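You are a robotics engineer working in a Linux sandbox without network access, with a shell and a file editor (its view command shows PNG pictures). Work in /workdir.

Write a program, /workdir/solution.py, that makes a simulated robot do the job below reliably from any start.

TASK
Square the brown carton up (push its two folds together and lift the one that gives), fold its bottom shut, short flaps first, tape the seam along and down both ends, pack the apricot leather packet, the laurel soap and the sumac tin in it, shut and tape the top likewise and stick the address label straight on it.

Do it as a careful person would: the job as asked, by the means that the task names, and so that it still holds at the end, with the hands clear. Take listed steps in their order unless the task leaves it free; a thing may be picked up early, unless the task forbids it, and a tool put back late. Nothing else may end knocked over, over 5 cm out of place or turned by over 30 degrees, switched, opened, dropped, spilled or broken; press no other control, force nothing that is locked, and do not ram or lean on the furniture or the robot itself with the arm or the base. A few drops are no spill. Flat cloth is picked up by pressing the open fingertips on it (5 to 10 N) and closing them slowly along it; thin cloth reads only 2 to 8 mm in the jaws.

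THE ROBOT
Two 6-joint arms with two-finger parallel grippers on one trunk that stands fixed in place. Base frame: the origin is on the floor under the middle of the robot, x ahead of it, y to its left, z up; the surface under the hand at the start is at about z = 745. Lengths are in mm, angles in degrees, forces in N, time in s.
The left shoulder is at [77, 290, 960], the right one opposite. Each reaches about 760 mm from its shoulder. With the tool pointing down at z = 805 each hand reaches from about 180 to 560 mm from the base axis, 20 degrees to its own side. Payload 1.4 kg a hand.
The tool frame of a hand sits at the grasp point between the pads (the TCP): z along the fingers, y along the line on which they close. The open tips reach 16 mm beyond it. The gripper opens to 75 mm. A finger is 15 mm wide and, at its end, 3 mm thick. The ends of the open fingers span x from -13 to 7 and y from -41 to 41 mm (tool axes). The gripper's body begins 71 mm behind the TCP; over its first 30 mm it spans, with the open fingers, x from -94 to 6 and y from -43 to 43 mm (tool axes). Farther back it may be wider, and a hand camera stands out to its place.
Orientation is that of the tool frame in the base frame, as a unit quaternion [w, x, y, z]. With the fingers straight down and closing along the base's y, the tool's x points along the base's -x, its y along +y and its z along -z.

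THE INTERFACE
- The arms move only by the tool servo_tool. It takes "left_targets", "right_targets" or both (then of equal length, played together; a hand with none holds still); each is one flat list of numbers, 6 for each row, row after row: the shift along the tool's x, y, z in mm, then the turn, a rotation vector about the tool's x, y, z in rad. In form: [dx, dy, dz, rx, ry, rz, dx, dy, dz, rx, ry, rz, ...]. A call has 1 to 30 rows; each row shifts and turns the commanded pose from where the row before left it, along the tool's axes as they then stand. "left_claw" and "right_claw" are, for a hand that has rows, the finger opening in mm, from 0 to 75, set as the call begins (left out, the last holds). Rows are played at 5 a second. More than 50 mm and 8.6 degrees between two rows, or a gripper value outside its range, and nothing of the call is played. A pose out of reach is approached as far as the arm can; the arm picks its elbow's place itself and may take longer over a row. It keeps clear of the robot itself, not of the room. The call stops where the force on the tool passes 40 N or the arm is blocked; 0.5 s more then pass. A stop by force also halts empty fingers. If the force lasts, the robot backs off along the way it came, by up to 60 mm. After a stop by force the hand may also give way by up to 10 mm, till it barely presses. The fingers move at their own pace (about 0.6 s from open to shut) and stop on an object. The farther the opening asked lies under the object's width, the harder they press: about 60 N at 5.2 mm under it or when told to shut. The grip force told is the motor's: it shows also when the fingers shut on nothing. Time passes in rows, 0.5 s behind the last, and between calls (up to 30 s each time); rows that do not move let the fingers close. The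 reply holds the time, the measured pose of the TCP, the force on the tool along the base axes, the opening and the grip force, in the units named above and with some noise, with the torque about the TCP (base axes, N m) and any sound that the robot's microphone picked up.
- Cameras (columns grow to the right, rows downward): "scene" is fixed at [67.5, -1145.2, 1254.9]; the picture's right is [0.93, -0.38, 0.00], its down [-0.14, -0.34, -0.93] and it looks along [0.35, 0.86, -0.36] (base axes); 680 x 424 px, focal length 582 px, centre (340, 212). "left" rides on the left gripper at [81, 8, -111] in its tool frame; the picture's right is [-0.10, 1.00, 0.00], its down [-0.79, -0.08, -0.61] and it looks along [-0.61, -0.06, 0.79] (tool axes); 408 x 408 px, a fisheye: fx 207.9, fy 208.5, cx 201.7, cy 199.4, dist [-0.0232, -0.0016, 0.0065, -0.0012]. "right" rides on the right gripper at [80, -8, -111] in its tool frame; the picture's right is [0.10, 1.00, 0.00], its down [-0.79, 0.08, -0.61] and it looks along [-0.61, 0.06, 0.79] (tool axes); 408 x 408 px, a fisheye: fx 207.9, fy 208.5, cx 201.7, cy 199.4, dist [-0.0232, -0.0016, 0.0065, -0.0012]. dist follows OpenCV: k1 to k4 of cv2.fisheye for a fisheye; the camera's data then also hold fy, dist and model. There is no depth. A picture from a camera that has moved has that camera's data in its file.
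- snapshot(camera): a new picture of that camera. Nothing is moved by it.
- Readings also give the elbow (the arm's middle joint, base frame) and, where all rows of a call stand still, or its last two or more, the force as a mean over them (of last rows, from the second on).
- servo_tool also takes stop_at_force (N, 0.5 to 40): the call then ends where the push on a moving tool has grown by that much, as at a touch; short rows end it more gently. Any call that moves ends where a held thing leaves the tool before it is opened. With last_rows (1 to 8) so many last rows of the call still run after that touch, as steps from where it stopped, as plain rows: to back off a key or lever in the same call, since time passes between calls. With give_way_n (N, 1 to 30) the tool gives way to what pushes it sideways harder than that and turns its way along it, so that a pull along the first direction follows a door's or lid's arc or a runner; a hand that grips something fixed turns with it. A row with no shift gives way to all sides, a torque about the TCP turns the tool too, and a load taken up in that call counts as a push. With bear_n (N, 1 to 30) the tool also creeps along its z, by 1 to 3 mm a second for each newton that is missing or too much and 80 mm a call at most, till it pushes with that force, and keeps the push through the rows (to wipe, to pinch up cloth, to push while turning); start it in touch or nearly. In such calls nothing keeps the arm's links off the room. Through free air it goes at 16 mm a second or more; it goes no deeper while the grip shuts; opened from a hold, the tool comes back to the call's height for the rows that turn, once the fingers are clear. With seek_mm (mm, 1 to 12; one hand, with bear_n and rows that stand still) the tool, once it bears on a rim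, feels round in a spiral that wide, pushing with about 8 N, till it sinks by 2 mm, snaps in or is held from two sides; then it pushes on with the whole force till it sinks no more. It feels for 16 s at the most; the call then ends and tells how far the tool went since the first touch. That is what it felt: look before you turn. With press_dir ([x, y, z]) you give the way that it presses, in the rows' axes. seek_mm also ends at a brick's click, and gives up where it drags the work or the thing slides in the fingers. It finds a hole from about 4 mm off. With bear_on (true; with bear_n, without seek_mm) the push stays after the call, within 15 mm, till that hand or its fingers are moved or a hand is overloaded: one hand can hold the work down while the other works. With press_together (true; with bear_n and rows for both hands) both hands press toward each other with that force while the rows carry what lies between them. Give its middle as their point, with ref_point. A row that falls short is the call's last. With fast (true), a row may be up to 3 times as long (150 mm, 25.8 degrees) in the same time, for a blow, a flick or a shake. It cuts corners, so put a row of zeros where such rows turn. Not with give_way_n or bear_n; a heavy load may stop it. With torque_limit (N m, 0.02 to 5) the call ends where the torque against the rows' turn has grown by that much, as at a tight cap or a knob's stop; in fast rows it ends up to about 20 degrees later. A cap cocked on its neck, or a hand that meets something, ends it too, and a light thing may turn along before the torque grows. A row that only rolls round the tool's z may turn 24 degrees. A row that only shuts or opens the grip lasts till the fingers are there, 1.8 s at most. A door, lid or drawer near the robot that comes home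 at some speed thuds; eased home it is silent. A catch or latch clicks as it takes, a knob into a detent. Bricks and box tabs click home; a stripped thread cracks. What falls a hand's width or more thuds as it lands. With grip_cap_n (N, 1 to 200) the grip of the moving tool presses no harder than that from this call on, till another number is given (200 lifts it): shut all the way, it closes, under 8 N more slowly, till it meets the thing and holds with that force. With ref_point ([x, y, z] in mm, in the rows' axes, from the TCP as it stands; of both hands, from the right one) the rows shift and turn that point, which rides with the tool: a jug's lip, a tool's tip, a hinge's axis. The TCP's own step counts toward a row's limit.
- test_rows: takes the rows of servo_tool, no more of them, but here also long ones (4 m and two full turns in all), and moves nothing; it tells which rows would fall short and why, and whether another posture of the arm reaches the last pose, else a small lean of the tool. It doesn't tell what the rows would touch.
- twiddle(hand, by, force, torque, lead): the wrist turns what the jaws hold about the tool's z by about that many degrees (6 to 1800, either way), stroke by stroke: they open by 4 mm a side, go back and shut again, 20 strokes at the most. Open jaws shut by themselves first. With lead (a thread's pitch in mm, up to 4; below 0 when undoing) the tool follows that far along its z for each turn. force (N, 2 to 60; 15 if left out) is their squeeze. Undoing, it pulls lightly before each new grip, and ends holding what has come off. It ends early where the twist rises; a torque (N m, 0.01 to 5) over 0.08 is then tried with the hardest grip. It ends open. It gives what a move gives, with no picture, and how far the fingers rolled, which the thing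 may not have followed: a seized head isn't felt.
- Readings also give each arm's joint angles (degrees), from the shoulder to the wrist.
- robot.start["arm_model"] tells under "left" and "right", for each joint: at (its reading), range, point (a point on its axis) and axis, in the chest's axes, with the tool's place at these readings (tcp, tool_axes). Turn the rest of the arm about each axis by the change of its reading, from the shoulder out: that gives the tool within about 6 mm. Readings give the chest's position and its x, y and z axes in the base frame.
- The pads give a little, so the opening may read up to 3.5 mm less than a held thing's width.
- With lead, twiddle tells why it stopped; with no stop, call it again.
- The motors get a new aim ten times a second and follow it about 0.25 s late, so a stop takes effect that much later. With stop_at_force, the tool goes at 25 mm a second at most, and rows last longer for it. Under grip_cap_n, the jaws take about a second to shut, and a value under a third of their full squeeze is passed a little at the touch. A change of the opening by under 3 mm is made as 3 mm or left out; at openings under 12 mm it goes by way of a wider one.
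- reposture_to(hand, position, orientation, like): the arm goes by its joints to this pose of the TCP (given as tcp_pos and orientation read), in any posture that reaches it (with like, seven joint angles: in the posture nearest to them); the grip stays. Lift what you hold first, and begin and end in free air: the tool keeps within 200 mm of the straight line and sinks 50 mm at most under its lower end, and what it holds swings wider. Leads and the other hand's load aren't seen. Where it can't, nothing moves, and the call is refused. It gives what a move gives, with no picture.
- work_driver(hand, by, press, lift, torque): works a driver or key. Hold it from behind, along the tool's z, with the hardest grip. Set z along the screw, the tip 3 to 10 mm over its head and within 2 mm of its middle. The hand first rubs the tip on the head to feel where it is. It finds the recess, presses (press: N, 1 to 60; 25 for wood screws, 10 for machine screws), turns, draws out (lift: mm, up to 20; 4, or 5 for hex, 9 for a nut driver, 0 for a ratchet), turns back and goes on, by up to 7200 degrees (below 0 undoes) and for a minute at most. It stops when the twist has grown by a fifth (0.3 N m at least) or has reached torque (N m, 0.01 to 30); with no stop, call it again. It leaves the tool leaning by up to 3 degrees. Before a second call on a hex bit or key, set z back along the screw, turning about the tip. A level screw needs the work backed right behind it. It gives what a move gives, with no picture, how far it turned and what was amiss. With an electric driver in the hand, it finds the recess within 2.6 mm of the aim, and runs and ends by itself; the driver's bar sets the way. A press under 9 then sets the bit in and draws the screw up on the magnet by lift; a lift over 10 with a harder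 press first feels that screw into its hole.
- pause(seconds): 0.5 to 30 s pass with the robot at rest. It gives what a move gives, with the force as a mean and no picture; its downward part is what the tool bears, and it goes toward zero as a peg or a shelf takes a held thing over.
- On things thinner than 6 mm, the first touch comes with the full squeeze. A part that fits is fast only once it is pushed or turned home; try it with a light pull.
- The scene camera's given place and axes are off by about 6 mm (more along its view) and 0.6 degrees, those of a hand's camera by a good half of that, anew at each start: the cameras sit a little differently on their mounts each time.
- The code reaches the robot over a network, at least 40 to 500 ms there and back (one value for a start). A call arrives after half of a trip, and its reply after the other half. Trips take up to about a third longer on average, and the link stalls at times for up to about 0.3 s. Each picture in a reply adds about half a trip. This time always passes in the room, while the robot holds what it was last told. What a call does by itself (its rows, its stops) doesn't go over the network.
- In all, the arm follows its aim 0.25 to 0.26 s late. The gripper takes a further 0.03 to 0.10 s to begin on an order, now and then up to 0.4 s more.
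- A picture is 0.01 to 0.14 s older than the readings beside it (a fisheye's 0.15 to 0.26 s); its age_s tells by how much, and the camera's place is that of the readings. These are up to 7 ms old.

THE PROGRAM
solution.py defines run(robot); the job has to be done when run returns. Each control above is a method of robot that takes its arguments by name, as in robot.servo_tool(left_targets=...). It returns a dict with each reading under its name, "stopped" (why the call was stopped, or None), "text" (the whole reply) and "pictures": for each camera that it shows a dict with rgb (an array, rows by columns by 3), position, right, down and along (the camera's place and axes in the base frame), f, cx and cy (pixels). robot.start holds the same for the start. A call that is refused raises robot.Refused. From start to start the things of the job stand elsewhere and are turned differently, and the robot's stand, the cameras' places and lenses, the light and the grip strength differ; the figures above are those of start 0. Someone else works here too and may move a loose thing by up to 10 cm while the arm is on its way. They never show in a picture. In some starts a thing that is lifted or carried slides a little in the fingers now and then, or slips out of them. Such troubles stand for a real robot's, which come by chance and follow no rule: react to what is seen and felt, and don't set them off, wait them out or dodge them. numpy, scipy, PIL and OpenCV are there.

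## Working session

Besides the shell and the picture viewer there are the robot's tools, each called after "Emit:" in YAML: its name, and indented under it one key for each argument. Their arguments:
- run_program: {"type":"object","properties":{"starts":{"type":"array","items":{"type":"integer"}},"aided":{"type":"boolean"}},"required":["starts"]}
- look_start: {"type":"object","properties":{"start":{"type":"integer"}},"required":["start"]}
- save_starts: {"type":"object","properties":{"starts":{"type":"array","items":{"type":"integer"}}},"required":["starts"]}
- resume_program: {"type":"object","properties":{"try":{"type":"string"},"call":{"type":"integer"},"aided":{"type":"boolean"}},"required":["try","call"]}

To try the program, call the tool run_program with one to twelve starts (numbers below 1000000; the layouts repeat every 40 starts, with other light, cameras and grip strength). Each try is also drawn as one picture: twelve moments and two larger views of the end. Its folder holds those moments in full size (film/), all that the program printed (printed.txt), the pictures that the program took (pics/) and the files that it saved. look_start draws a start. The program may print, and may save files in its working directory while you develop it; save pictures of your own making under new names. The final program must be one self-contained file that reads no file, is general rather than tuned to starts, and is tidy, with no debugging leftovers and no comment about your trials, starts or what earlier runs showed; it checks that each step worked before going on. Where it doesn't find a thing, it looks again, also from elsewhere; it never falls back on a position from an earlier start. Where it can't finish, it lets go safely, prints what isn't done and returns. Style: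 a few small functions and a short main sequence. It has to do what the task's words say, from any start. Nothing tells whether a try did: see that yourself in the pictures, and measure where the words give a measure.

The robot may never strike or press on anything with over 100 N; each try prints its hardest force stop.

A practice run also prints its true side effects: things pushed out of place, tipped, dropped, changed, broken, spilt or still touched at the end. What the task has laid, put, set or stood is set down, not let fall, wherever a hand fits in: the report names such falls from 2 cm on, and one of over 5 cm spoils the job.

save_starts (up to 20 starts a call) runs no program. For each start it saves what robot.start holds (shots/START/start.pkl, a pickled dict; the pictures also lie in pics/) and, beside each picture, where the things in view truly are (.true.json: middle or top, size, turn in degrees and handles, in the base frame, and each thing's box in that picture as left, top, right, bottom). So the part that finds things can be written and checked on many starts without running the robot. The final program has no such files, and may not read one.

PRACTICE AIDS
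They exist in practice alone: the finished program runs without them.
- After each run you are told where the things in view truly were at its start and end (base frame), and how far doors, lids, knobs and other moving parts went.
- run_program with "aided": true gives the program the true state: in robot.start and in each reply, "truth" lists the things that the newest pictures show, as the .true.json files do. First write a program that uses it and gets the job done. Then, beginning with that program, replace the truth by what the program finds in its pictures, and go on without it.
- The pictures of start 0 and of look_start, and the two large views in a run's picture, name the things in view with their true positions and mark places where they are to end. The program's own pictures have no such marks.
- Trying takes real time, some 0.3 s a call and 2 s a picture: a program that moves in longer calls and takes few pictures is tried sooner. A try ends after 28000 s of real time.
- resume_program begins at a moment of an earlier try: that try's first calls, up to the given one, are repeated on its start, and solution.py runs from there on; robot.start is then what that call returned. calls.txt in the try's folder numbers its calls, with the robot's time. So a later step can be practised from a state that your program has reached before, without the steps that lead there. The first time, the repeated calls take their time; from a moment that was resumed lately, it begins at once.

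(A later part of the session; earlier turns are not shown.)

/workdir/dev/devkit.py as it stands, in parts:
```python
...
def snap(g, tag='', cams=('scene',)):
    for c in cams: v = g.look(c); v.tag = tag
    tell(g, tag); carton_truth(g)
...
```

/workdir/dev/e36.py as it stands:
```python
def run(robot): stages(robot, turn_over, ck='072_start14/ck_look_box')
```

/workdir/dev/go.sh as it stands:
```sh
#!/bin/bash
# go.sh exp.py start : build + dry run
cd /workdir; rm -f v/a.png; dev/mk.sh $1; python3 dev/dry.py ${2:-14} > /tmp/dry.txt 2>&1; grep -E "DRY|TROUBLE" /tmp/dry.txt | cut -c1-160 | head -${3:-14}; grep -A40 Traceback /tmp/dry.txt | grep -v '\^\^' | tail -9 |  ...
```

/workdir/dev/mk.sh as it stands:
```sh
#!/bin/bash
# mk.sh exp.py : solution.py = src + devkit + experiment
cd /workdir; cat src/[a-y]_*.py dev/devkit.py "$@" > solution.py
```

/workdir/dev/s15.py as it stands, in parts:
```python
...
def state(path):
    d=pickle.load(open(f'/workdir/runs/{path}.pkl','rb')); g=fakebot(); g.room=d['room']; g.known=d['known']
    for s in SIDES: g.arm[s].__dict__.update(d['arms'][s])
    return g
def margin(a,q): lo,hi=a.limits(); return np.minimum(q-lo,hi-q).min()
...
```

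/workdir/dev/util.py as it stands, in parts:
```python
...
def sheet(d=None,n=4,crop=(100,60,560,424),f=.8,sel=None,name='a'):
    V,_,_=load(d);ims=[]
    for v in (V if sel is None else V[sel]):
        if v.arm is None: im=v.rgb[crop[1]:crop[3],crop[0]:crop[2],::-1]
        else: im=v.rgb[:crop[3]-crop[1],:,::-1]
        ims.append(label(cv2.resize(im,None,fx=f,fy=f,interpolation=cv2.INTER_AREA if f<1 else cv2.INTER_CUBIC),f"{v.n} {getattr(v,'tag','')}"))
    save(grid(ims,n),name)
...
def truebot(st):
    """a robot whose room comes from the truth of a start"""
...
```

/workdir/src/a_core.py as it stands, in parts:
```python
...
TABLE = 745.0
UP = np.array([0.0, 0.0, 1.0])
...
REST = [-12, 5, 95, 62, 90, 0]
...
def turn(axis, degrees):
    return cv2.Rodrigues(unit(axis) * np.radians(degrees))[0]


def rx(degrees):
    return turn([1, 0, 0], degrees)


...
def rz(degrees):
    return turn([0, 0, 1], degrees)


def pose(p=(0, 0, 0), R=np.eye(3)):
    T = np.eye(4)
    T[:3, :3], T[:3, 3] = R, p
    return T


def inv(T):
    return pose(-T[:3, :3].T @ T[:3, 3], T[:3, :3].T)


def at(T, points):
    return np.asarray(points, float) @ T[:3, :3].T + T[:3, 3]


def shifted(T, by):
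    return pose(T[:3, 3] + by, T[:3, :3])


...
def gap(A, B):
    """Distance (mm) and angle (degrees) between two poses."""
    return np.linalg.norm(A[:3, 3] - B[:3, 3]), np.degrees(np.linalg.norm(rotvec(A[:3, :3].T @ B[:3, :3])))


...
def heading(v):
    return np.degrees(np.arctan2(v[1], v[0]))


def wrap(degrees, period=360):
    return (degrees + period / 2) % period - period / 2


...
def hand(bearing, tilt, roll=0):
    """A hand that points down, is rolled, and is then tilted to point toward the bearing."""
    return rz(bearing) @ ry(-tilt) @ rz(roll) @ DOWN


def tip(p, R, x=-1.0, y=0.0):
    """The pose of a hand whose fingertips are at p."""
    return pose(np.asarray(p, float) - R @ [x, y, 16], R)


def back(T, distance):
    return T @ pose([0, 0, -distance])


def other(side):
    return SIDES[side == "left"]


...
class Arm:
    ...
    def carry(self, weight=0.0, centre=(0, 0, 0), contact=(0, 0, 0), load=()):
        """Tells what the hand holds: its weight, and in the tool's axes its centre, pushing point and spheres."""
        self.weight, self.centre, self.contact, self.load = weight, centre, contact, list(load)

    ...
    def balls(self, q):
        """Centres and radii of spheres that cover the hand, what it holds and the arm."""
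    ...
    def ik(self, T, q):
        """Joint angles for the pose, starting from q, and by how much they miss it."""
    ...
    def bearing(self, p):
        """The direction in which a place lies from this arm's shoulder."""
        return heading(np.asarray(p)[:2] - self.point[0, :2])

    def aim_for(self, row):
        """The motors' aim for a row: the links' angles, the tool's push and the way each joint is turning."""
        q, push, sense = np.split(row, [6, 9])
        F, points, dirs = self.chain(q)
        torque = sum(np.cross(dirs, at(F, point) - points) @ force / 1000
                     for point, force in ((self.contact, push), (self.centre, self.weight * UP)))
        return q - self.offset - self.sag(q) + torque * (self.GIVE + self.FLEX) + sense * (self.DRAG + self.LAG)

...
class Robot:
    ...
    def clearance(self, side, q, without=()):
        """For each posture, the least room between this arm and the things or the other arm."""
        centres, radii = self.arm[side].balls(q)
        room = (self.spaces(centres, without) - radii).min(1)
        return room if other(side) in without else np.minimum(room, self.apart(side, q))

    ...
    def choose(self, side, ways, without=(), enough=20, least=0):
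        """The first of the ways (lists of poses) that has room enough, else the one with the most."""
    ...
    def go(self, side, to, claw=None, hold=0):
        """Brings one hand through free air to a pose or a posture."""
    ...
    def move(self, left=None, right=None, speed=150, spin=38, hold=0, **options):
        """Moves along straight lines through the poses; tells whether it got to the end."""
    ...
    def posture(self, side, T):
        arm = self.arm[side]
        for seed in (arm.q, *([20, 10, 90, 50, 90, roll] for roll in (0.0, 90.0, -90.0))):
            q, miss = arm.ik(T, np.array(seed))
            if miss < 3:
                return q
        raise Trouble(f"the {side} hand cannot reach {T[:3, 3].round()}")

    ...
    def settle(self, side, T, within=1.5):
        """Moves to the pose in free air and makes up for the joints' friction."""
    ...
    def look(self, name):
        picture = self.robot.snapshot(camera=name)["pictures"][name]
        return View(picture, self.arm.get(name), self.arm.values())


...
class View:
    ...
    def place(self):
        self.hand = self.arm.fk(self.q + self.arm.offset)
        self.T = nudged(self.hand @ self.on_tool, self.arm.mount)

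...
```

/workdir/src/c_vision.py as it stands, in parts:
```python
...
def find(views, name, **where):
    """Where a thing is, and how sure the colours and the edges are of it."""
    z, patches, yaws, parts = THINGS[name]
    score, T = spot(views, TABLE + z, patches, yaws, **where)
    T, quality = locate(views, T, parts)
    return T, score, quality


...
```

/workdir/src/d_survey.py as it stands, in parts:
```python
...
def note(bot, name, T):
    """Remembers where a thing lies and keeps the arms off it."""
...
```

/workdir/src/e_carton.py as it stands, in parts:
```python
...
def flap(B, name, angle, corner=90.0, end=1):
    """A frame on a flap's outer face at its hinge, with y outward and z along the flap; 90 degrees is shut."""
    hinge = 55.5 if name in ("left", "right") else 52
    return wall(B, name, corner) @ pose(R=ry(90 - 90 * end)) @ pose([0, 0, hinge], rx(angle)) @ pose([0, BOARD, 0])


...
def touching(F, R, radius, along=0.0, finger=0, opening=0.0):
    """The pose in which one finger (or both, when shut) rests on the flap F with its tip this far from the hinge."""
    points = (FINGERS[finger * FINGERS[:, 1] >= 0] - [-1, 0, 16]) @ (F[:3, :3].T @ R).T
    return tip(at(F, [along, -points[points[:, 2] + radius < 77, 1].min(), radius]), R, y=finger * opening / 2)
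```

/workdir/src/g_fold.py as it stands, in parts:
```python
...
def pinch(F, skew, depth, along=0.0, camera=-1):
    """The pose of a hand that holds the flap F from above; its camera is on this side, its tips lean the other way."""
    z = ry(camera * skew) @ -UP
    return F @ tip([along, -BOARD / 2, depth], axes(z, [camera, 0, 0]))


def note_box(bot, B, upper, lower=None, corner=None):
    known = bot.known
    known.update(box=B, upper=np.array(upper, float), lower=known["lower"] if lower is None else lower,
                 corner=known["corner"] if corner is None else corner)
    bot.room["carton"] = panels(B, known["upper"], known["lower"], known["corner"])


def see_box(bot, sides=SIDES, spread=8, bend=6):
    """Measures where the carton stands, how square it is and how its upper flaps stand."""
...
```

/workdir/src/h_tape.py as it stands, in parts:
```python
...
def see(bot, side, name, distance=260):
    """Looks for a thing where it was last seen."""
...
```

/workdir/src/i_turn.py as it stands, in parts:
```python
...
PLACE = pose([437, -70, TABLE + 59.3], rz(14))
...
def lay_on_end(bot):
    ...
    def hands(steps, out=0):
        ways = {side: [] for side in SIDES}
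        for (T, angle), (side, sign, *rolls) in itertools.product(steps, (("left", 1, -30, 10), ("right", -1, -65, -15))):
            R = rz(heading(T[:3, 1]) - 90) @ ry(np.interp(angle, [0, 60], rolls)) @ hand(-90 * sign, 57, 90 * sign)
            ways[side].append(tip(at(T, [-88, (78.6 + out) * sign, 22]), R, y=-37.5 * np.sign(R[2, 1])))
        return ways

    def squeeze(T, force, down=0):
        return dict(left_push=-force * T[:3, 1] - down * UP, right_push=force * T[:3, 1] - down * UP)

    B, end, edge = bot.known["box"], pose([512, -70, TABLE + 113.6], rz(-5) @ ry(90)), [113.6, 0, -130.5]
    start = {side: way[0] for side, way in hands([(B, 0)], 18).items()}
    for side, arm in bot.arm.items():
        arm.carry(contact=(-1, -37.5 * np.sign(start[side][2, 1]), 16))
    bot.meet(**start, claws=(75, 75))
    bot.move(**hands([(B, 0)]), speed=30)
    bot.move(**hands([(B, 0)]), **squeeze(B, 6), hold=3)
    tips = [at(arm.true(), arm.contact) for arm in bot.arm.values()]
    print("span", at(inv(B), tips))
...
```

```bash
cd /workdir && sed -i 's/pose(\[512, -70, TABLE + 113.6\], rz(-5) @ ry(90))/pose([525, -70, TABLE + 113.6], rz(-3) @ ry(90))/; s/("left", 1, -30, 10)/("left", 1, -30, -14)/' src/i_turn.py && dev/go.sh dev/e36.py 14; tail -12 /tmp/dry.txt | cut -c1-200
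```

```text
built
319 up l [ 431.   14. 1011.] e[1. 0. 4.] a0 P[ 0.9 -1.6 -0.9] w75 r [ 422. -143. 1010.] e[0. 0. 4.] a1 P[ 1.1  0.8 -0.4] w75
321 15 l [494.  11. 983.] e[0. 0. 4.] a0 P[ 0.9 -1.4 -0.8] w75 r [ 486. -147.  983.] e[ 1. -0.  4.] a0 P[ 1.1  1.1 -1.1] w75
323 end l [551.   8. 950.] e[0. 1. 3.] a0 P[ 1.3 -1.6 -0.9] w75 r [ 543. -150.  950.] e[ 0. -0.  4.] a0 P[ 1.1  1.  -0.9] w75
326 free l [540.  20. 994.] e[-1.  1.  9.] a0 P[ 1.6 -1.6 -0.5] w75 r [ 531. -161.  989.] e[ 0. -1.  4.] a0 P[ 1.4  1.  -0.7] w75
0.6 [507.  -69.1 858.6]
343 gripped l [400.  12. 882.] e[ 1. -1.  5.] a0 P[-0.8  0.2 -0.2] w3 r [ 380. -370. 1007.] e[ 0. -2.  5.] a1 P[ 1.7 -0.  -5.1] w75
345 tipped l [329. -18. 983.] e[ 0. -0.  4.] a1 P[ 0.8 -0.5 -4.7] w3 r [ 380. -370. 1007.] e[ 0. -2.  5.] a1 P[ 1.7 -0.  -5.1] w75
348 pivot l [383.  -6. 949.] e[ 2. -1.  4.] a0 P[ 0.8 -0.5 -3.3] w3 r [ 380. -370. 1007.] e[ 0. -2.  5.] a1 P[ 1.7 -0.  -5.1] w75
350 down l [430.   6. 919.] e[ 2. -1.  4.] a0 P[ 0.8 -0.4 -2.9] w3 r [ 380. -370. 1007.] e[ 0. -2.  5.] a1 P[ 1.7 -0.  -5.1] w75
0.6 [437.  -70.  804.3] 14.0
checkpoint turn_over at call 360
360  l [ 365.    8. 1041.] e[-0.  0.  8.] a1 P[ 2.  -1.2 -3.2] w34 r [ 345. -120. 1037.] e[1. 0. 4.] a0 P[ 1.7  1.9 -3.1] w75
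```

Emit:
resume_program:
  try: "072_start14"
  call: 307
  aided: true

```text
start 14: the program ran to its end; ended at 895 s after 53 calls; force stops 0; side effects: none; picture: runs/074_start14/film.png
truly, at the start (base frame, mm): apricot leather packet middle [402.0, 390.0, 760.0], turned -170.0 degrees; brown carton inside top [446.0, -24.0, 823.0], turned -90.0 degrees; laurel soap middle [360.0, -362.0, 766.0], turned -90.0 degrees; sumac tin middle [460.0, -366.0, 763.0], turned -94.0 degrees; address label middle [427.0, 255.0, 825.0], turned -170.0 degrees; brown carton back bottom flap middle [402.0, -174.0, 756.0], turned to 0.0 degrees (shut 90.0, open 0.0); brown carton right bottom flap middle [406.0, -209.0, 749.0], turned to -0.0 degrees (shut 90.0, open 0.0); brown carton left bottom flap middle [406.0, 11.0, 753.0], turned to 0.0 degrees (shut 90.0, open 0.0); label feeder middle [433.0, 222.0, 787.0], turned -170.0 degrees; brown carton front bottom flap middle [402.0, -24.0, 747.0], turned to 0.0 degrees (shut 90.0, open 0.0); brown carton back wall middle [496.0, -173.0, 756.0], turned to 178.0 degrees (shut 90.0, open 0.0); brown carton right wall middle [496.0, -209.0, 749.0], turned to 2.0 degrees (shut 90.0, open 0.0); brown carton left wall middle [495.0, 12.0, 753.0], turned to 2.0 degrees (shut 90.0, open 0.0); label tray middle [420.0, 297.0, 751.0], turned -170.0 degrees; brown carton back top flap middle [590.0, -173.0, 756.0], turned to 0.0 degrees (shut 90.0, open 0.0); brown carton right top flap middle [586.0, -208.0, 749.0], turned to -0.0 degrees (shut 90.0, open 0.0)
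truly, at the end (base frame, mm): brown carton middle [460.0, -135.0, 802.0], turned -166.0 degrees; apricot leather packet middle [402.0, 391.0, 760.0], turned -169.0 degrees; brown carton inside top [441.0, -61.0, 753.0], turned -166.0 degrees; laurel soap middle [360.0, -362.0, 766.0], turned -90.0 degrees; sumac tin middle [460.0, -366.0, 763.0], turned -94.0 degrees; address label middle [427.0, 255.0, 825.0], turned -169.0 degrees; brown carton right top flap middle [330.0, -90.0, 892.0], turned to 1.0 degrees (shut 90.0, open 0.0); brown carton back top flap middle [415.0, 12.0, 896.0], turned to -1.1 degrees (shut 90.0, open 0.0); brown carton front top flap middle [459.0, -135.0, 896.0], turned to 1.0 degrees (shut 90.0, open 0.0); brown carton right wall middle [329.0, -90.0, 802.0], turned to 87.4 degrees (shut 90.0, open 0.0); brown carton left top flap middle [546.0, -34.0, 892.0], turned to 0.0 degrees (shut 90.0, open 0.0); brown carton back wall middle [415.0, 12.0, 802.0], turned to 92.6 degrees (shut 90.0, open 0.0); brown carton right bottom flap middle [366.0, -79.0, 751.0], turned to 90.5 degrees (shut 90.0, open 0.0); brown carton back bottom flap middle [425.0, -25.0, 747.0], turned to 90.3 degrees (shut 90.0, open 0.0); brown carton left wall middle [546.0, -34.0, 802.0], turned to 87.4 degrees (shut 90.0, open 0.0); brown carton front bottom flap middle [450.0, -98.0, 747.0], turned to 90.3 degrees (shut 90.0, open 0.0)
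truly, parts that move: brown carton back bottom flap turns from 90 (shut) to 0 (open) degrees: 0 at the start, 0 to 90.4 on the way, 90.3 at the end; brown carton right bottom flap turns from 90 (shut) to 0 (open) degrees: -0 at the start, -0 to 93.4 on the way, 90.5 at the end; brown carton left bottom flap turns from 90 (shut) to 0 (open) degrees: 0 at the start, 0 to 90.7 on the way, 90 at the end; brown carton front bottom flap turns from 90 (shut) to 0 (open) degrees: 0 at the start, 0 to 90.3 on the way, 90.3 at the end; brown carton back wall turns from 90 (shut) to 0 (open) degrees: 178 at the start, 92.6 to 178 on the way, 92.6 at the end; brown carton right wall turns from 90 (shut) to 0 (open) degrees: 2 at the start, 2 to 87.4 on the way, 87.4 at the end; brown carton left wall turns from 90 (shut) to 0 (open) degrees: 2 at the start, 2 to 87.4 on the way, 87.4 at the end; brown carton back top flap turns from 90 (shut) to 0 (open) degrees: 0 at the start, -2 to 0.1 on the way, -1.1 at the end
span [[-89.6  79.4  19.9]
 [-87.3 -77.7  22. ]]
315 grip l [275. -21. 898.] e[-2.  0. -2.] a0 P[ 0.2 -3.2  2.5] w75 r [ 317. -172.  900.] e[0. 1. 0.] a0 P[-1.9  4.6  0.6] w75
      soap[ 360 -362  766]y-90t0 B93 Bb90 Bt0 C[ 407 -143  877]y15t90 Fb90 Ft1 L87 Lb91 Lt0 R87 Rb93 acket[402 391 760]y-169t0 c tin[ 460 -366  763]y-94t0 label[427 255 825]y-169t0
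317 mid l [342.   1. 986.] e[-1. -0.  0.] a0 P[ 0.3 -4.8  1.1] w75 r [ 360. -156.  987.] e[ 1. -1.  0.] a0 P[ 0.5  8.1 -1.5] w75
     C[ 427 -140  918]y6t90
319 up l [ 428.   14. 1009.] e[-2. -0.  2.] a0 P[-0.  -5.8  0.8] w75 r [ 422. -143. 1005.] e[ 1.  1. -2.] a1 P[ 0.7  6.5 -0.3] w75
     C[ 441 -131  906]y0t89
321 15 l [491.  10. 979.] e[-3. -1. -0.] a0 P[-0.3 -4.2  0.7] w75 r [ 486. -144.  976.] e[ 1.  2. -3.] a1 P[0.2 4.4 0.3] w75
     C[ 480 -132  872]y12t89 Rb92 Rt1
323 end l [548.   7. 946.] e[-3. -0. -0.] a0 P[-0.6 -4.3 -0.6] w75 r [ 542. -145.  943.] e[-1.  4. -3.] a1 P[ 0.6  4.3 -0.7] w75
     C[ 509 -130  861]y143t87
326 free l [540.  20. 984.] e[-1.  1. -1.] a1 P[-0.1 -0.   0.3] w75 r [ 532. -160.  985.] e[ 1.  0. -0.] a1 P[ 1.3  0.7 -0.3] w75
     C[ 507 -132  858]y90t87 Lb90
      fit [330, 332, 334, 336] [-8.8  3.2  2.4  0.2 -3.7 -1.6 -0.  -2.1  2.8] 0.39
0.3876837659310831 [498.3 -65.9 858.8]
343 gripped l [389.  14. 883.] e[ 2. -1.  1.] a0 P[-1.   0.3 -1.1] w3 r [ 383. -370. 1002.] e[ 3. -2. -1.] a1 P[ 0.5  0.2 -1.9] w75
     C[ 503 -136  864]y89t89
345 tipped l [331. -13. 978.] e[-1.  2. -2.] a0 P[-0.3  0.1  1.6] w3 r [ 383. -370. 1002.] e[ 3. -2. -1.] a1 P[ 0.6  0.2 -2.2] w75
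     Bt-2 C[ 422 -148  870]y-165t90 Rb91
348 pivot l [385.   1. 945.] e[-0.  2. -1.] a1 P[-0.3 -0.2 -0.5] w3 r [ 383. -370. 1002.] e[ 3. -2. -1.] a1 P[ 0.6  0.2 -2.2] w75
     C[ 449 -139  830]y-165t90
350 down l [427.  11. 915.] e[-5.  1. -1.] a1 P[ 1.1 -0.5 -3.5] w3 r [ 383. -370. 1002.] e[ 3. -2. -1.] a1 P[ 0.6  0.2 -2.2] w75
     Bt-1 C[ 460 -135  802]y-166t90 Rb90
      fit [354, 356, 358, 360] [-10.    2.6  -0.8  -1.2   3.1   0.7   4.6   3.3  -3.5] 0.47
0.4693322194956595 [427.  -67.4 803.1] 13.247337701149235
checkpoint turn_over at call 360
360  l [ 363.    9. 1034.] e[-2.  1.  1.] a0 P[-0.1  0.2 -0. ] w35 r [ 348. -121. 1033.] e[ 3. -0. -0.] a0 P[ 1.   1.5 -2.8] w75
```

```bash
cd /workdir && cd dev && python3 -c "
from util import *
sheet('074',n=4,f=.7)"
```

```text
(no output)
```

View /workdir/v/a.png

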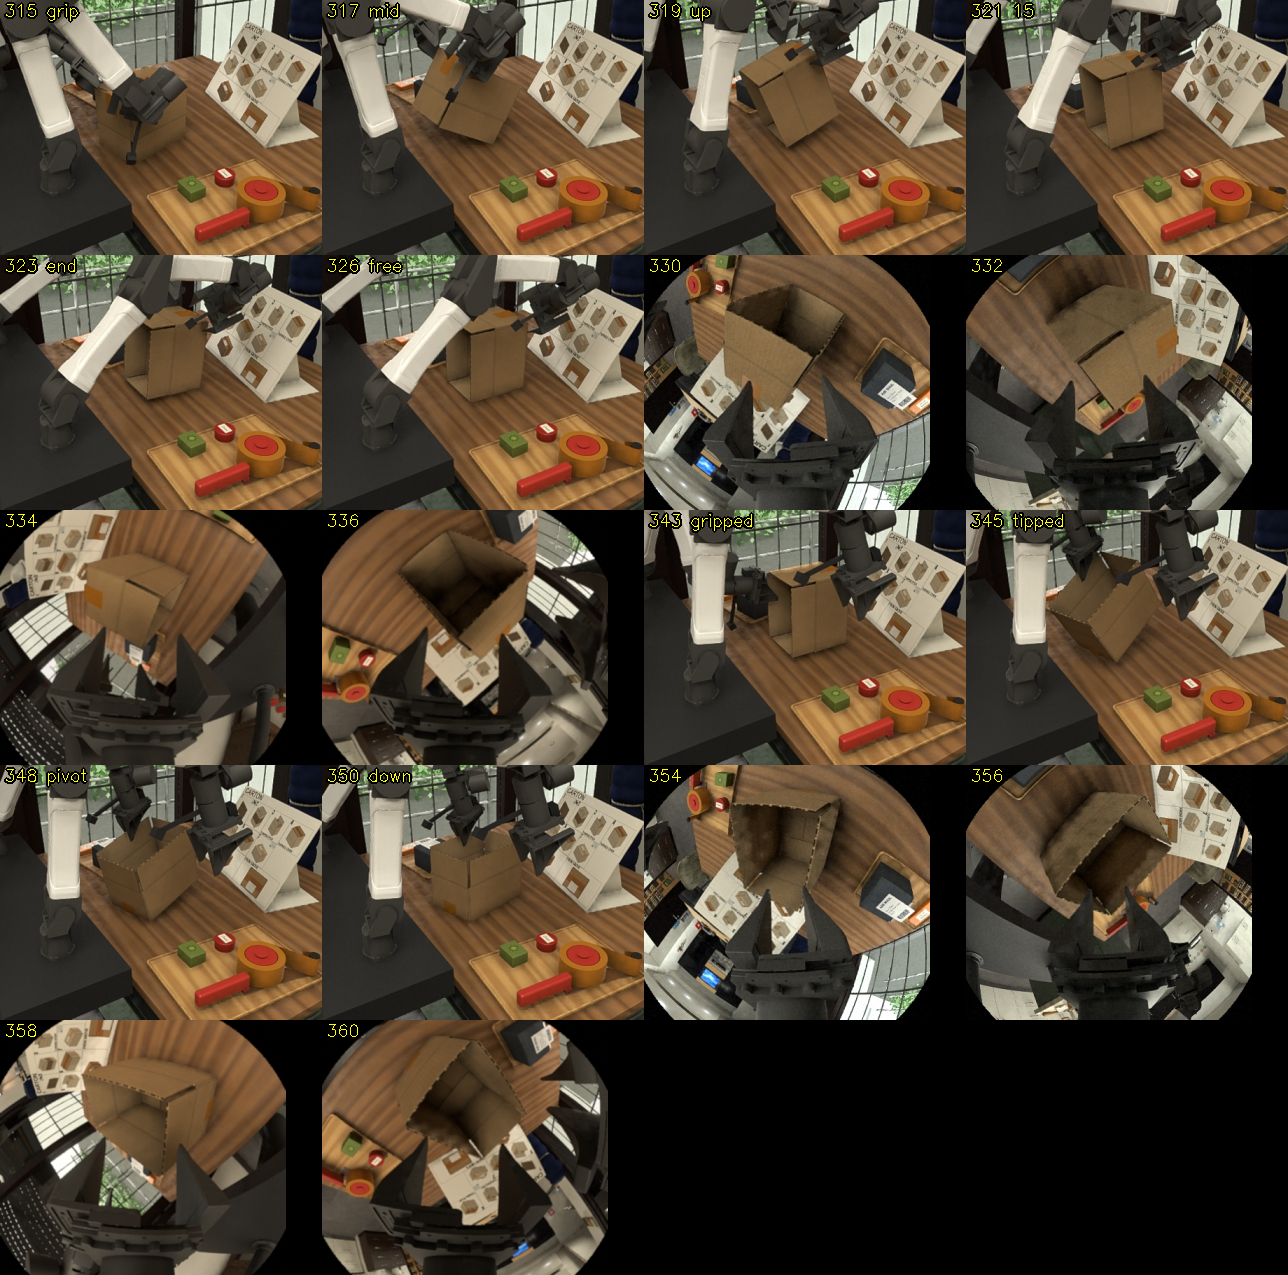

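```bash
cd /workdir/dev && cat > s28.py <<'E'
from util import *
for st in range(40):
    g=truebot(st); k=g.known; L=g.arm['left']; R=g.arm['right']
    def rb(a,T): p=T[:3,3]; return np.linalg.norm(p[:2]-a.point[0,:2]), a.bearing(p)
    r,b=rb(L,k['packet']); rl,bl=rb(L,k['label']); rs,bs=rb(R,k['soap']); rt,bt=rb(R,k['tin'])
    print(f"{st:2d} packet {k['packet'][:2,3].round().astype(int)} r{r:.0f} ax{wrap(heading(k['packet'][:3,0])-b,180):4.0f} | label {k['label'][:2,3].round().astype(int)} r{rl:.0f} b{bl:.0f} pull{wrap(heading(-k['label'][:3,1])-bl):5.0f} | soap r{rs:.0f} ax{wrap(heading(k['soap'][:3,0])-bs,180):4.0f} tin r{rt:.0f} | inlab {at(inv(k['label']),k['packet'][:3,3])[:2].round()} {wrap(heading(k['packet'][:3,0])-heading(k['label'][:3,0]),180):.0f}")
E
python3 s28.py
```

```text
 0 packet [453 384] r402 ax  -9 | label [461 246] r405 b-8 pull  101 | soap r279 ax -60 tin r371 | inlab [   1. -138.] 0
 1 packet [493 384] r441 ax  58 | label [364 433] r332 b24 pull  -45 | soap r309 ax  82 tin r407 | inlab [   0. -138.] 0
 2 packet [291 278] r232 ax  79 | label [424 240] r369 b-9 pull  173 | soap r243 ax -58 tin r335 | inlab [   0. -138.] 0
 3 packet [481 368] r426 ax  -6 | label [488 230] r434 b-9 pull  102 | soap r303 ax -81 tin r402 | inlab [  -0. -138.] 0
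 4 packet [342 259] r285 ax -71 | label [478 286] r418 b-2 pull -167 | soap r318 ax -87 tin r418 | inlab [   1. -139.] 0
 5 packet [477 293] r417 ax  83 | label [613 275] r554 b-3 pull  175 | soap r297 ax -76 tin r395 | inlab [   1. -137.] 0
 6 packet [443 277] r384 ax -77 | label [579 300] r519 b0 pull -170 | soap r249 ax -60 tin r341 | inlab [  -1. -138.] 0
 7 packet [342 422] r307 ax -31 | label [323 285] r263 b-3 pull   85 | soap r351 ax -82 tin r450 | inlab [   0. -138.] 0
 8 packet [417 305] r357 ax  83 | label [279 319] r220 b5 pull  -11 | soap r445 ax -38 tin r386 | inlab [   1. -139.] 0
 9 packet [488 423] r445 ax -88 | label [619 465] r583 b16 pull -178 | soap r504 ax -80 tin r405 | inlab [  -1. -138.] 0
10 packet [436 409] r391 ax -71 | label [323 330] r265 b7 pull   28 | soap r356 ax -87 tin r456 | inlab [  -0. -138.] 0
11 packet [531 440] r491 ax  69 | label [668 429] r622 b12 pull  164 | soap r458 ax  89 tin r358 | inlab [  -1. -137.] 0
12 packet [441 384] r390 ax   5 | label [480 252] r423 b-7 pull  114 | soap r329 ax -74 tin r428 | inlab [  -1. -138.] 0
13 packet [543 328] r484 ax -72 | label [415 278] r356 b-4 pull   25 | soap r280 ax -73 tin r377 | inlab [   1. -137.] 0
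14 packet [390 390] r342 ax  -5 | label [415 255] r358 b-7 pull  107 | soap r295 ax -78 tin r394 | inlab [   1. -137.] 0
15 packet [479 377] r426 ax -14 | label [469 239] r414 b-8 pull   94 | soap r322 ax -81 tin r421 | inlab [  -0. -138.] 0
16 packet [500 205] r450 ax  37 | label [442 330] r383 b4 pull  -69 | soap r350 ax  89 tin r450 | inlab [  -0. -138.] 0
17 packet [463 269] r404 ax -75 | label [599 296] r539 b-0 pull -169 | soap r292 ax -76 tin r391 | inlab [   1. -139.] 0
18 packet [352 280] r293 ax -86 | label [490 279] r431 b-3 pull -177 | soap r327 ax -88 tin r427 | inlab [  -1. -138.] 0
19 packet [346 205] r301 ax  13 | label [358 342] r301 b8 pull -103 | soap r332 ax -72 tin r429 | inlab [  -0. -138.] 0
20 packet [348 362] r295 ax  33 | label [446 265] r388 b-5 pull  140 | soap r281 ax -75 tin r379 | inlab [   1. -138.] 0
21 packet [670 570] r667 ax  78 | label [535 541] r533 b27 pull  -15 | soap r432 ax  85 tin r333 | inlab [   0. -138.] 0
22 packet [482 357] r426 ax -53 | label [383 260] r325 b-7 pull   52 | soap r312 ax -86 tin r412 | inlab [  -1. -139.] 0
23 packet [502 251] r445 ax -80 | label [364 242] r309 b-11 pull   15 | soap r288 ax -79 tin r388 | inlab [  -1. -138.] 0
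24 packet [403 207] r355 ax   0 | label [440 340] r382 b6 pull -111 | soap r278 ax -75 tin r376 | inlab [  -1. -138.] 0
25 packet [535 269] r476 ax  85 | label [399 290] r339 b-2 pull   -7 | soap r289 ax -78 tin r388 | inlab [   1. -138.] 0
26 packet [465 382] r413 ax  12 | label [519 255] r461 b-6 pull  119 | soap r313 ax -90 tin r414 | inlab [   0. -138.] 0
27 packet [471 296] r411 ax -87 | label [608 300] r548 b0 pull -178 | soap r306 ax -70 tin r402 | inlab [  -1. -137.] 0
28 packet [506 276] r447 ax -85 | label [369 271] r310 b-5 pull    7 | soap r308 ax -57 tin r397 | inlab [   0. -137.] 0
29 packet [592 288] r532 ax  80 | label [457 314] r397 b2 pull  -13 | soap r367 ax -81 tin r467 | inlab [   0. -137.] 0
30 packet [444 301] r384 ax  86 | label [582 292] r522 b-1 pull  177 | soap r306 ax -69 tin r403 | inlab [   1. -138.] 0
31 packet [330 209] r285 ax   4 | label [367 342] r310 b8 pull -113 | soap r311 ax  90 tin r411 | inlab [  -1. -138.] 0
32 packet [434 192] r389 ax  17 | label [431 329] r372 b4 pull  -93 | soap r323 ax -67 tin r418 | inlab [   1. -137.] 0
33 packet [487 406] r440 ax  72 | label [625 397] r573 b10 pull  166 | soap r326 ax  73 tin r421 | inlab [   1. -138.] 0
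34 packet [367 254] r310 ax -49 | label [485 326] r426 b4 pull -152 | soap r358 ax -66 tin r453 | inlab [  -1. -138.] 0
35 packet [427 438] r392 ax -71 | label [533 527] r525 b26 pull -166 | soap r510 ax -81 tin r411 | inlab [   0. -138.] 0
36 packet [444 265] r386 ax -62 | label [570 320] r510 b2 pull -159 | soap r315 ax -87 tin r415 | inlab [   1. -137.] 0
37 packet [431 517] r430 ax  72 | label [566 546] r563 b26 pull  166 | soap r450 ax -89 tin r350 | inlab [   0. -138.] 0
38 packet [573 323] r514 ax -84 | label [437 301] r377 b0 pull    9 | soap r362 ax -76 tin r461 | inlab [   0. -138.] 0
39 packet [630 292] r570 ax -89 | label [492 292] r432 b-1 pull    1 | soap r291 ax -72 tin r388 | inlab [   0. -138.] 0
```

```bash
cd /workdir/dev && cat > s29.py <<'E'
from s15 import *
g=state('074_start14/ck_turn_over'); B=PLACE; note_box(g,B,[0]*4,corner=90)
for a in g.arm.values(): a.q=np.array(REST,float)
def P(x,y,z,pitch,side): return tip(at(B,[x,y,z-59.3]),B[:3,:3]@rx(side)@hand(0,pitch))
def ev(side,w,T):
    a=g.arm[side]; a.width=w
    try: q=g.posture(side,T)
    except Trouble: return -99,-99
    return g.clearance(side,q,('table','left','right'))[0]+0, margin(a,q) if q[2]>25 else -1
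def best(side,w,x,y,zs=(12,60,110,150,190,225)):
    print(side,w,x,y)
    for z in zs:
        out=[]
        free=z>50
        for dx in ((0,) if not free else range(-40,41,10)):
          for dy in ((0,) if not free else range(0,41,10)):
            for p in range(-15,31,5):
              for s in range(-30,31,5):
                if s*y<0: continue
                a=g.arm[side]; a.width=w; T=P(x+dx,y-np.sign(y)*dy,z,p,s); q,m=a.ik(T,np.array([20,10,90,50,90,0.]))
                if m>2: continue
                c=g.clearance(side,q,('table','left','right'))[0]; mg=min(margin(a,q),160-q[2] if 0 else 99)
                out.append((min(c,3*mg,22)-.02*(abs(dx)+dy+abs(p)+abs(s)),dx,dy,p,s,round(c),round(mg),q.round()))
        print('  ',z,*sorted(out,key=lambda t:-t[0])[0][1:]) if out else print('  ',z,'none')
best('left',58,0,-33,(12,110,225)); best('left',58,0,25,(12,110,225))
E
time python3 s29.py
```

```text
left 58 0 -33
   12 0 0 0 -15 0 29 [40. 74. 36. 57. 81. 55.]
   110 -10 10 0 -20 20 28 [39. 57. 49. 57. 78. 55.]
   225 0 0 0 -30 52 16 [37. 55. 31. 70. 72. 55.]
left 58 0 25
   12 0 0 0 0 -5 10 [39. 79. 25. 76. 90. 53.]
   110 -40 20 25 5 20 15 [ 53.  57.  46.  71. 115.  64.]
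   225 -40 0 30 0 40 7 [ 53.  44.  45.  78. 117.  64.]
real	0m44.618s
user	0m43.942s
sys	0m0.089s
```

```bash
cd /workdir/dev && sed -i '$d' s29.py && cat >> s29.py <<'E'
if __name__=='__main__':
  best('right',54,38,33,(20,110,160,225)); best('right',62,-25,33,(20,70,110,160,225)); best('left',58,0,-33,(20,160))
E
time python3 s29.py
```

```text
right 54 38 33
   20 0 0 20 15 5 68 [29. 46. 90. 20. 82. 19.]
   110 -40 20 5 10 20 29 [28. 44. 70. 59. 82. 15.]
   160 0 10 5 20 23 14 [25. 54. 43. 74. 71. 13.]
   225 0 0 20 0 38 15 [35. 43. 45. 73. 97. 20.]
right 62 -25 33
   20 0 0 25 15 -1 57 [ 32.  33. 116.   3.  85.  23.]
   70 10 30 -10 0 15 6 [30. 65. 42. 82. 87. 15.]
   110 -20 10 -15 25 20 8 [24. 56. 56. 80. 63.  4.]
   160 0 20 0 10 24 15 [28. 43. 62. 73. 80. 15.]
   225 0 0 10 0 37 8 [36. 38. 53. 80. 94. 22.]
left 58 0 -33
   20 0 0 0 -20 5 40 [39. 67. 51. 46. 78. 55.]
   160 0 10 -5 -25 22 16 [36. 61. 33. 70. 70. 52.]
real	0m47.871s
user	0m47.118s
sys	0m0.072s
```

```bash
cd /workdir && cat > src/j_pack.py <<'E'


# ---------------------------------------------------------------- packing

# For each item: its hand, the turns it can be gripped at, its place in the carton, and the hand's pitch and slant there.
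PACKING = {"packet": ("left", (0, 180), (0, -37), 0, -18),
           "soap": ("right", (0, 180, 90, 270), (-4, 30), 0, 14),
           "tin": ("right", (0, 25, -25, 50, -50), (64, 30), 34, 14)}


def around(p, R):
    """The pose of a hand that has the point p between its pads."""
    return pose(p - R @ [-3, 0, 8], R)


def grip_for(bot, name):
    side, turns, _, pitch, _ = PACKING[name]
    T = bot.known[name] if name != "tin" else pose(bot.known[name][:3, 3])

    def ways():
        for slant, askew, tilt, about in itertools.product((0, 10, -10), (0, 18, -18), (pitch, 10, 20, 30), turns):
            grip = around(at(T, [0, 0, 17 + abs(slant) / 2]), T[:3, :3] @ rz(about + askew) @ rx(slant) @ hand(0, tilt))
            yield [grip, back(grip, 50), back(grip, 100)]

    return bot.choose(side, ways(), (name, "trays", "table"), enough=10)[0]


def pick(bot, side, name):
    """Takes an item, after making sure from just above it that it still lies there; returns its width."""
    see(bot, side, name)
    for _ in range(4):
        before = bot.known[name]
        bot.go(side, back(grip_for(bot, name), 100), 75, hold=2)
        T, score, quality = find([bot.look(side)], name, near=before[:2, 3], reach=(200, 200))
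        print(name, T[:3, 3], heading(T[:3, 0]), score, quality)
        note(bot, name, pose([*T[:2, 3], TABLE], T[:3, :3]))
        if gap(before, T)[0] < 12:
            break
    grip = grip_for(bot, name)
    bot.settle(side, back(grip, 45))
    bot.move(**{side: grip}, speed=60, hold=1)
    bot.grip(side, 0, 8, grip_cap_n=9)
    snap(bot, "gripped")
    del bot.room[name]
    bot.arm[side].carry(0.8, load=[(x, 0, 8, 27) for x in ((-32, 0, 32) if name == "packet" else (0,))])
    bot.move(**{side: back(grip, 100)}, speed=80)
    return bot.arm[side].width


def way_in(bot, name):
    """Poses that lead an item from above the flaps down to its place."""
    side, _, (x, y), pitch, slant = PACKING[name]
    B = bot.known["box"]

    def ways():
        for lean in range(0, 41, 8):
            tipping = rz(bot.arm[side].bearing(B[:3, 3])) @ [0, -1, 0]
            yield [around(at(B, [x * near, y * near, z]), turn(tipping, lean * part) @ B[:3, :3] @ rx(slant) @ hand(0, pitch))
                   for z, near, part in ((185, 0.6, 1), (120, 0.7, 0.6), (60, 0.8, 0.15), (5, 1, 0), (-25, 1, 0))]

    return bot.choose(side, ways(), ("carton", "table"), enough=15)


def put_in(bot, side, name):
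    way = way_in(bot, name)
    bot.go(side, way[0])
    bot.move(**{side: way[1:]}, speed=70, hold=1)
    snap(bot, "in", ("scene", side))
    bot.arm[side].carry()
    bot.move(**{side: shifted(way[-1], -12 * UP)}, speed=25, hold=2)
    snap(bot, "down")
    bot.grip(side, bot.arm[side].width + 11, 5, grip_cap_n=200)
    bot.move(**{side: way[::-1]}, speed=80)
    snap(bot, "out", (side,))


def pack(bot):
    for name, (side, *_) in PACKING.items():
        bot.go(other(side), REST)
        print("width", pick(bot, side, name))
        put_in(bot, side, name)
    print(see_box(bot), bot.known["box"][:3, 3], heading(bot.known["box"][:3, 0]))
E
echo "def run(robot): stages(robot, pack, fold_short, fold_long, take_gun, tape, put_gun, ck='074_start14/ck_turn_over')" > dev/e37.py; dev/go.sh dev/e37.py 14 30; grep checkpoint /tmp/dry.txt
```

```text
DRY: call 368 room left packet -1 [395. 391. 779.]
DRY: call 368 room left trays -7 [395. 391. 768.]
DRY: call 369 room left packet -14 [395. 391. 768.]
DRY: call 369 room left trays -5 [395. 391. 768.]
DRY: call 383 room right soap -7 [ 358. -365.  792.]
DRY: call 383 room right trays -4 [ 358. -366.  771.]
DRY: call 384 room right soap -17 [ 358. -366.  771.]
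DRY: call 384 room right trays -2 [ 358. -366.  771.]
DRY: call 400 room right tin -6 [ 452. -364.  786.]
DRY: call 401 room right tin -12 [ 458. -366.  778.]
DRY: call 447 arms cam-body 11 [406.  13. 912.] [302. -73. 931.]
DRY: call 447 arms body-body 7 [406.  13. 912.] [326. -66. 935.]
15:1 DRY: call 448 arms body-body 2 [406.  13. 912.] [333. -64. 933.]
31:2 DRY: call 449 arms j5m-j5m -14 [406.  13. 912.] [354. -57. 926.]
46:2 DRY: call 450 arms j5m-j5m -28 [406.  13. 912.] [367. -54. 915.]
62:3 DRY: call 451 arms j5m-j5m -31 [406.  13. 912.] [374. -53. 898.]
78:2 DRY: call 452 arms j5m-j5m -25 [406.  13. 912.] [377. -52. 883.]
94:2 DRY: call 453 arms j5m-j5m -13 [406.  13. 912.] [373. -50. 869.]
DRY: call 453 arms cyl-j5m -9 [406.  13. 912.] [370. -50. 862.]
110:1 DRY: call 454 arms cyl-j5m -7 [406.  13. 912.] [367. -51. 857.]
126:3 DRY: call 455 arms body-j5m -3 [406.  13. 912.] [361. -52. 848.]
142:5 DRY: call 456 arms body-j5m -5 [406.  13. 912.] [352. -55. 837.]
158:3 DRY: call 457 arms body-j5m -4 [406.  13. 912.] [346. -57. 832.]
158:3 DRY: call 458 arms body-j5m -8 [406.  13. 912.] [354. -58. 834.]
DRY: call 459 arms body-j5m -4 [406.  13. 912.] [364. -55. 848.]
DRY: call 459 arms cyl-j5m -5 [406.  13. 912.] [368. -53. 856.]
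DRY: call 459 arms j5m-j5m -8 [406.  13. 912.] [371. -52. 864.]
DRY: call 460 arms j5m-j5m -36 [406.  13. 912.] [378. -51. 920.]
DRY: call 461 arms j5m-j5m -2 [406.  13. 912.] [396. -74. 930.]
DRY: call 498 room right gun -2 [ 361. -519.  786.]
built
checkpoint pack at call 440
checkpoint fold_short at call 491
checkpoint fold_long at call 531
checkpoint take_gun at call 544
```

```bash
cd /workdir && grep -E "DRY|TROUBLE|checkpoint" /tmp/dry.txt | tail -22 | cut -c1-150; tail -5 /tmp/dry.txt | cut -c1-200; cat dev/s10.py | head -60; cat dev/s18.py
```

```text
31:2 DRY: call 449 arms j5m-j5m -14 [406.  13. 912.] [354. -57. 926.]
46:2 DRY: call 450 arms j5m-j5m -28 [406.  13. 912.] [367. -54. 915.]
62:3 DRY: call 451 arms j5m-j5m -31 [406.  13. 912.] [374. -53. 898.]
78:2 DRY: call 452 arms j5m-j5m -25 [406.  13. 912.] [377. -52. 883.]
94:2 DRY: call 453 arms j5m-j5m -13 [406.  13. 912.] [373. -50. 869.]
DRY: call 453 arms cyl-j5m -9 [406.  13. 912.] [370. -50. 862.]
110:1 DRY: call 454 arms cyl-j5m -7 [406.  13. 912.] [367. -51. 857.]
126:3 DRY: call 455 arms body-j5m -3 [406.  13. 912.] [361. -52. 848.]
142:5 DRY: call 456 arms body-j5m -5 [406.  13. 912.] [352. -55. 837.]
158:3 DRY: call 457 arms body-j5m -4 [406.  13. 912.] [346. -57. 832.]
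158:3 DRY: call 458 arms body-j5m -8 [406.  13. 912.] [354. -58. 834.]
DRY: call 459 arms body-j5m -4 [406.  13. 912.] [364. -55. 848.]
DRY: call 459 arms cyl-j5m -5 [406.  13. 912.] [368. -53. 856.]
DRY: call 459 arms j5m-j5m -8 [406.  13. 912.] [371. -52. 864.]
checkpoint fold_short at call 491
DRY: call 460 arms j5m-j5m -36 [406.  13. 912.] [378. -51. 920.]
DRY: call 461 arms j5m-j5m -2 [406.  13. 912.] [396. -74. 930.]
checkpoint fold_long at call 531
DRY: call 498 room right gun -2 [ 361. -519.  786.]
DRY: call 499 room right gun -18 [ 361. -518.  778.]
checkpoint take_gun at call 544
TROUBLE the right hand cannot reach [ 185. -116.  939.]
591 [-124.9   19.    40. ] [-125.9   -0.    19.6] [ 6.9  4.3 -9.3]
592 [-130.9   17.    41. ] [-129.6    0.    26.4] [  9.3   6.  -11.6]
593 [-129.9  -13.    43. ] [-125.6    0.1   -1.4] [  7.7   5.  -10.4]
TROUBLE the right hand cannot reach [ 185. -116.  939.]
594 trouble l [459. -60. 864.] e[-2. -1.  1.] a1 P[ 0.8 -0.6 -0.7] w75 r [305. -96. 802.] e[-1.  0.  3.] a0 P[  6.3   6.6 -10.4] w3
from util import *
import sys
g=fakebot(14); L,R=g.arm['left'],g.arm['right']
def crease(a,name): return np.interp(a,[0,30,135],[0,290,380])*(1 if name in('far','near') else 1.47)
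def margin(arm,q):
    lo,hi=arm.limits(); return min(np.minimum(q-lo,hi-q).min(),(q[2]-25)/2)
def evaluate(B,lower,name,upper,angles,Tof,side,held,heldT,skip,W=(3,0),finger=0,show=False,down=0):
    arm,oth=g.arm[side],g.arm[other(side)]; arm.width,oth.width=W[1],W[0]
    try: qo=g.posture(oth.side,heldT); q=g.posture(side,Tof(angles[0]))
    except Trouble: return 500
    P=panels(B,upper,lower); g.room['c']=[p for j,p in enumerate(P) if j not in skip]
    clo=g.clearance(oth.side,qo,SIDES)[0]; pen=max(0,8-margin(oth,qo))*2+max(0,12-clo); worst=99; out=[(round(clo),round(margin(oth,qo)))]
    k=WALLS.index(name)
    for a in angles:
        up=[a if n==name else u for n,u in zip(WALLS,upper)]; P=panels(B,up,lower); F=flap(B,name,a); T=Tof(a)
        q,miss=arm.ik(T,q); push=-F[:3,1]*crease(a-upper[k],name)/58
        g.room['c']=[p for j,p in enumerate(P) if j!=4+k and (j!=k or a<60) and not (k>1 and a>60 and j in (4,5,2,3,9-k+2*(upper[5-k]>80)*0+0) )]
        cl=g.clearance(side,q,SIDES)[0]
        qc=arm.aim_for(np.r_[q,push,np.zeros(6)]); oth.q=oth.aim_for(np.r_[qo,-push*[1,1,0]-down*UP,np.zeros(6)])
        ap=g.apart(side,qc)[0]+10; oth.q=qo; ap=min(ap,g.apart(side,q)[0]+10); jm=min(margin(arm,q),margin(arm,qc)+2)
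        pen+=miss*3+max(0,9-jm)*2+max(0,16-cl)*.7+max(0,22-ap)*.7
        pad=ci=0
        if finger:
            pad=finger*T[:3,1]@F[:3,1]
            g.room['c']=[P[4+k]]; ci=g.spaces(at(T,[(x_,-finger*W[1]/2,z) for x_,z in ((4,16),(-6,16),(5,-20),(-40,-20),(5,-50))])).min()
            pen+=max(0,(.25 if a<80 else -1)-pad)*60+max(0,10-ci)
        worst=min(worst,cl+6,ap); out.append((round(cl),round(ap),round(jm))+((round(pad,1),round(ci)) if finger else ()))
    if show: print('   ',out)
    return pen-min(worst,30)*.5
BOXES=[(pose([435,-70,875.5],rz(14)),(0,0,0,0),-29),(pose([435,-70,804.3],rz(14)),(90,90,90,90),0)]
def lin(B,name,x,finger=0,W=0,r=58):
    def T(a):
        s=np.clip(a/125,0,1); p=x[0:4]*(1-s)+x[4:8]*s
        return touching(flap(B,name,a),B[:3,:3]@hand(*p[:3]),r,p[3],finger,W)
    return T
def far(x,show=False):
    return sum(evaluate(B,lo,'far',[0,0,b,0],(-8,20,50,75,100,127),lin(B,'far',x,-1,44),'right','near',pinch(flap(B,'near',0),x[8],38,x[9],1),(5,1),(3,44),-1,show) for B,lo,b in BOXES)+abs(x[3])*.1+abs(x[7])*.1+abs(x[9])*.1+np.abs(x[:3]-x[4:7]).sum()*.05
def near(x,show=False):
    return sum(evaluate(B,lo,'near',[95,0,b,0],(-8,20,50,75,100,127),lin(B,'near',x),'right','left',pinch(flap(B,'left',b),28,38,0),(6,2),(3,0),0,show) for B,lo,b in BOXES)+abs(x[3])*.1+abs(x[7])*.1+np.abs(x[:3]-x[4:7]).sum()*.05
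def opt(f,x,sc,n=400):
    x=np.array(x,float); rng=np.random.default_rng(1); best=f(x)
    for i in range(n):
        y=x+rng.normal(0,1,x.shape)*sc*rng.choice([.3,1,2])*(rng.random(x.shape)<.4); c=f(y)
        if c<best: best,x=c,y
    print(f.__name__,'cost',round(best,1),x.round().astype(int).tolist()); f(x,True)
if __name__=='__main__':
  if sys.argv[1]=='far':
    x=[37,32,44,20,58,25,37,0,45,0]; far(np.array(x,float),True); opt(far,x,[8,5,10,5]*2+[5,6],900)
  else:
    opt(near,[41,45,-30,0,41,42,-30,0],[8,5,10,5]*2,500)
from s15 import *
g=state('067_start14/ck_take_gun'); L,R=g.arm['left'],g.arm['right']; hold_gun(g,inv(GUN_GRIP)); B=g.known['box']
NAMES=['cam','stalk','stalk']+['cyl']*3+['body']*6+['fing']*12
def closest(ql,qr):
    w=R.load; R.load=[]; a,ra=L.balls(ql); b,rb=R.balls(qr); R.load=w
    d=np.linalg.norm(a[0][:,None]-b[0],axis=-1)-ra[:,None]-rb; i,j=np.unravel_index(d.argmin(),d.shape); N=NAMES+['j5']+[f'fore{k}' for k in range(7)]+['up']*4
    return f'{d.min():.0f} {N[i]}-{N[j]}'
def aim(a,T,push):
    q=g.posture(a.side,T); return a.aim_for(np.r_[q,push,np.zeros(6)])+a.offset
L.carry(contact=(4,0,16)); L.width=75
for x,bear,tilt in ((-78,-25,31),(-80,-15,31),(-80,-15,25),(-76,-30,28)):
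  T=tip(at(B,[x,0,60]),B[:3,:3]@hand(bear,tilt),x=4); print(x,bear,tilt, g.ease('left',[T],('carton','right')))
  for p,f in (((126,4,76),0),((124,46,68),0),((104,80,65),0),((78,71,66),-9),((68,71,66),-9),((68,71,72),-9)):
    qr=aim(R,rolling(g,*p),f*UP)
    print('  ',p,round(g.ease('right',[rolling(g,*p)],('carton','left'))),[closest(aim(L,shifted(T,B[:3,:3]@d),k*UP),qr) for d,k in (([0,0,0],-22),([0,0,0],0),([-10,10,12],0),([-20,60,20],0))])
```

```bash
cd /workdir/dev && cat > s30.py <<'E'
from s15 import *
g=state('074_start14/ck_turn_over'); L,R=g.arm['left'],g.arm['right']
def gapof(ql,qr):
    a,ra=L.balls(ql); b,rb=R.balls(qr); return (np.linalg.norm(a[0][:,None]-b[0],axis=-1)-ra[:,None]-rb).min()
def aim(a,T,push):
    q=g.posture(a.side,T); return a.aim_for(np.r_[q,push,np.zeros(6)])+a.offset
L.width=3;R.width=0; R.carry(contact=(-1,0,14))
def test(B,bent,skew,along,turns,name='near',r=9,finger=0,op=0,to=158):
    H=pinch(flap(B,'left',bent),skew,41,along); out=[]
    try: m=margin(L,g.posture('left',back(H,60))); q3=g.posture('left',back(H,60))[2]
    except Trouble: return 'no'
    for a in np.linspace(0,to,7):
        F=flap(B,name,a); T=touching(F,B[:3,:3]@hand(*turns),56,r,finger,op); push=-4.6*F[:3,1]*(1.5 if finger else 1)
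        L.contact=at(inv(H),at(T,R.contact)); out.append(round(min(gapof(aim(L,H,-push*[.8,.8,0]),aim(R,T,push)),gapof(g.posture('left',H),g.posture('right',T)))))
    return round(m),round(q3),out
print('tall',test(pose([385,-78,TABLE+130.5],rz(14)),-29,20,0,(0,10,0)))
B=pose([430,-68,TABLE+59.3],rz(14))
for skew in (12,20,30):
  for along in (40,65,90):
    print(skew,along,test(B,0,skew,along,(0,10,0)),test(B,0,skew,along,(45,14,-45))[-1],test(B,0,skew,along,(45,32,-42),'right',0,-1,28,90)[-1])
E
python3 s30.py
```

```text
tall (42, 106, [52, 45, 41, 45, 42, 41, 42])
12 40 no o o
12 65 no o o
12 90 no o o
20 40 (10, 51, [10, -1, -19, -6, 7, 8, -1]) [27, 12, -2, 4, 15, 30, 32] [45, 31, 21, 15, 18, 28, 30]
20 65 (6, 41, [12, 9, -2, 12, 12, 3, 4]) [29, 26, 11, 20, 28, 36, 36] [50, 37, 27, 23, 25, 35, 33]
20 90 no o o
30 40 (23, 69, [8, -17, -35, -23, -6, 0, 2]) [20, 1, -11, -3, 9, 24, 28] [42, 29, 20, 15, 17, 26, 30]
30 65 (22, 63, [18, 7, -12, -2, 6, 8, 1]) [35, 20, 3, 9, 17, 36, 33] [47, 33, 23, 17, 19, 28, 30]
30 90 (21, 57, [25, 14, 8, 9, 17, 8, 10]) [41, 32, 19, 24, 30, 39, 39] [54, 42, 33, 28, 30, 38, 36]
```

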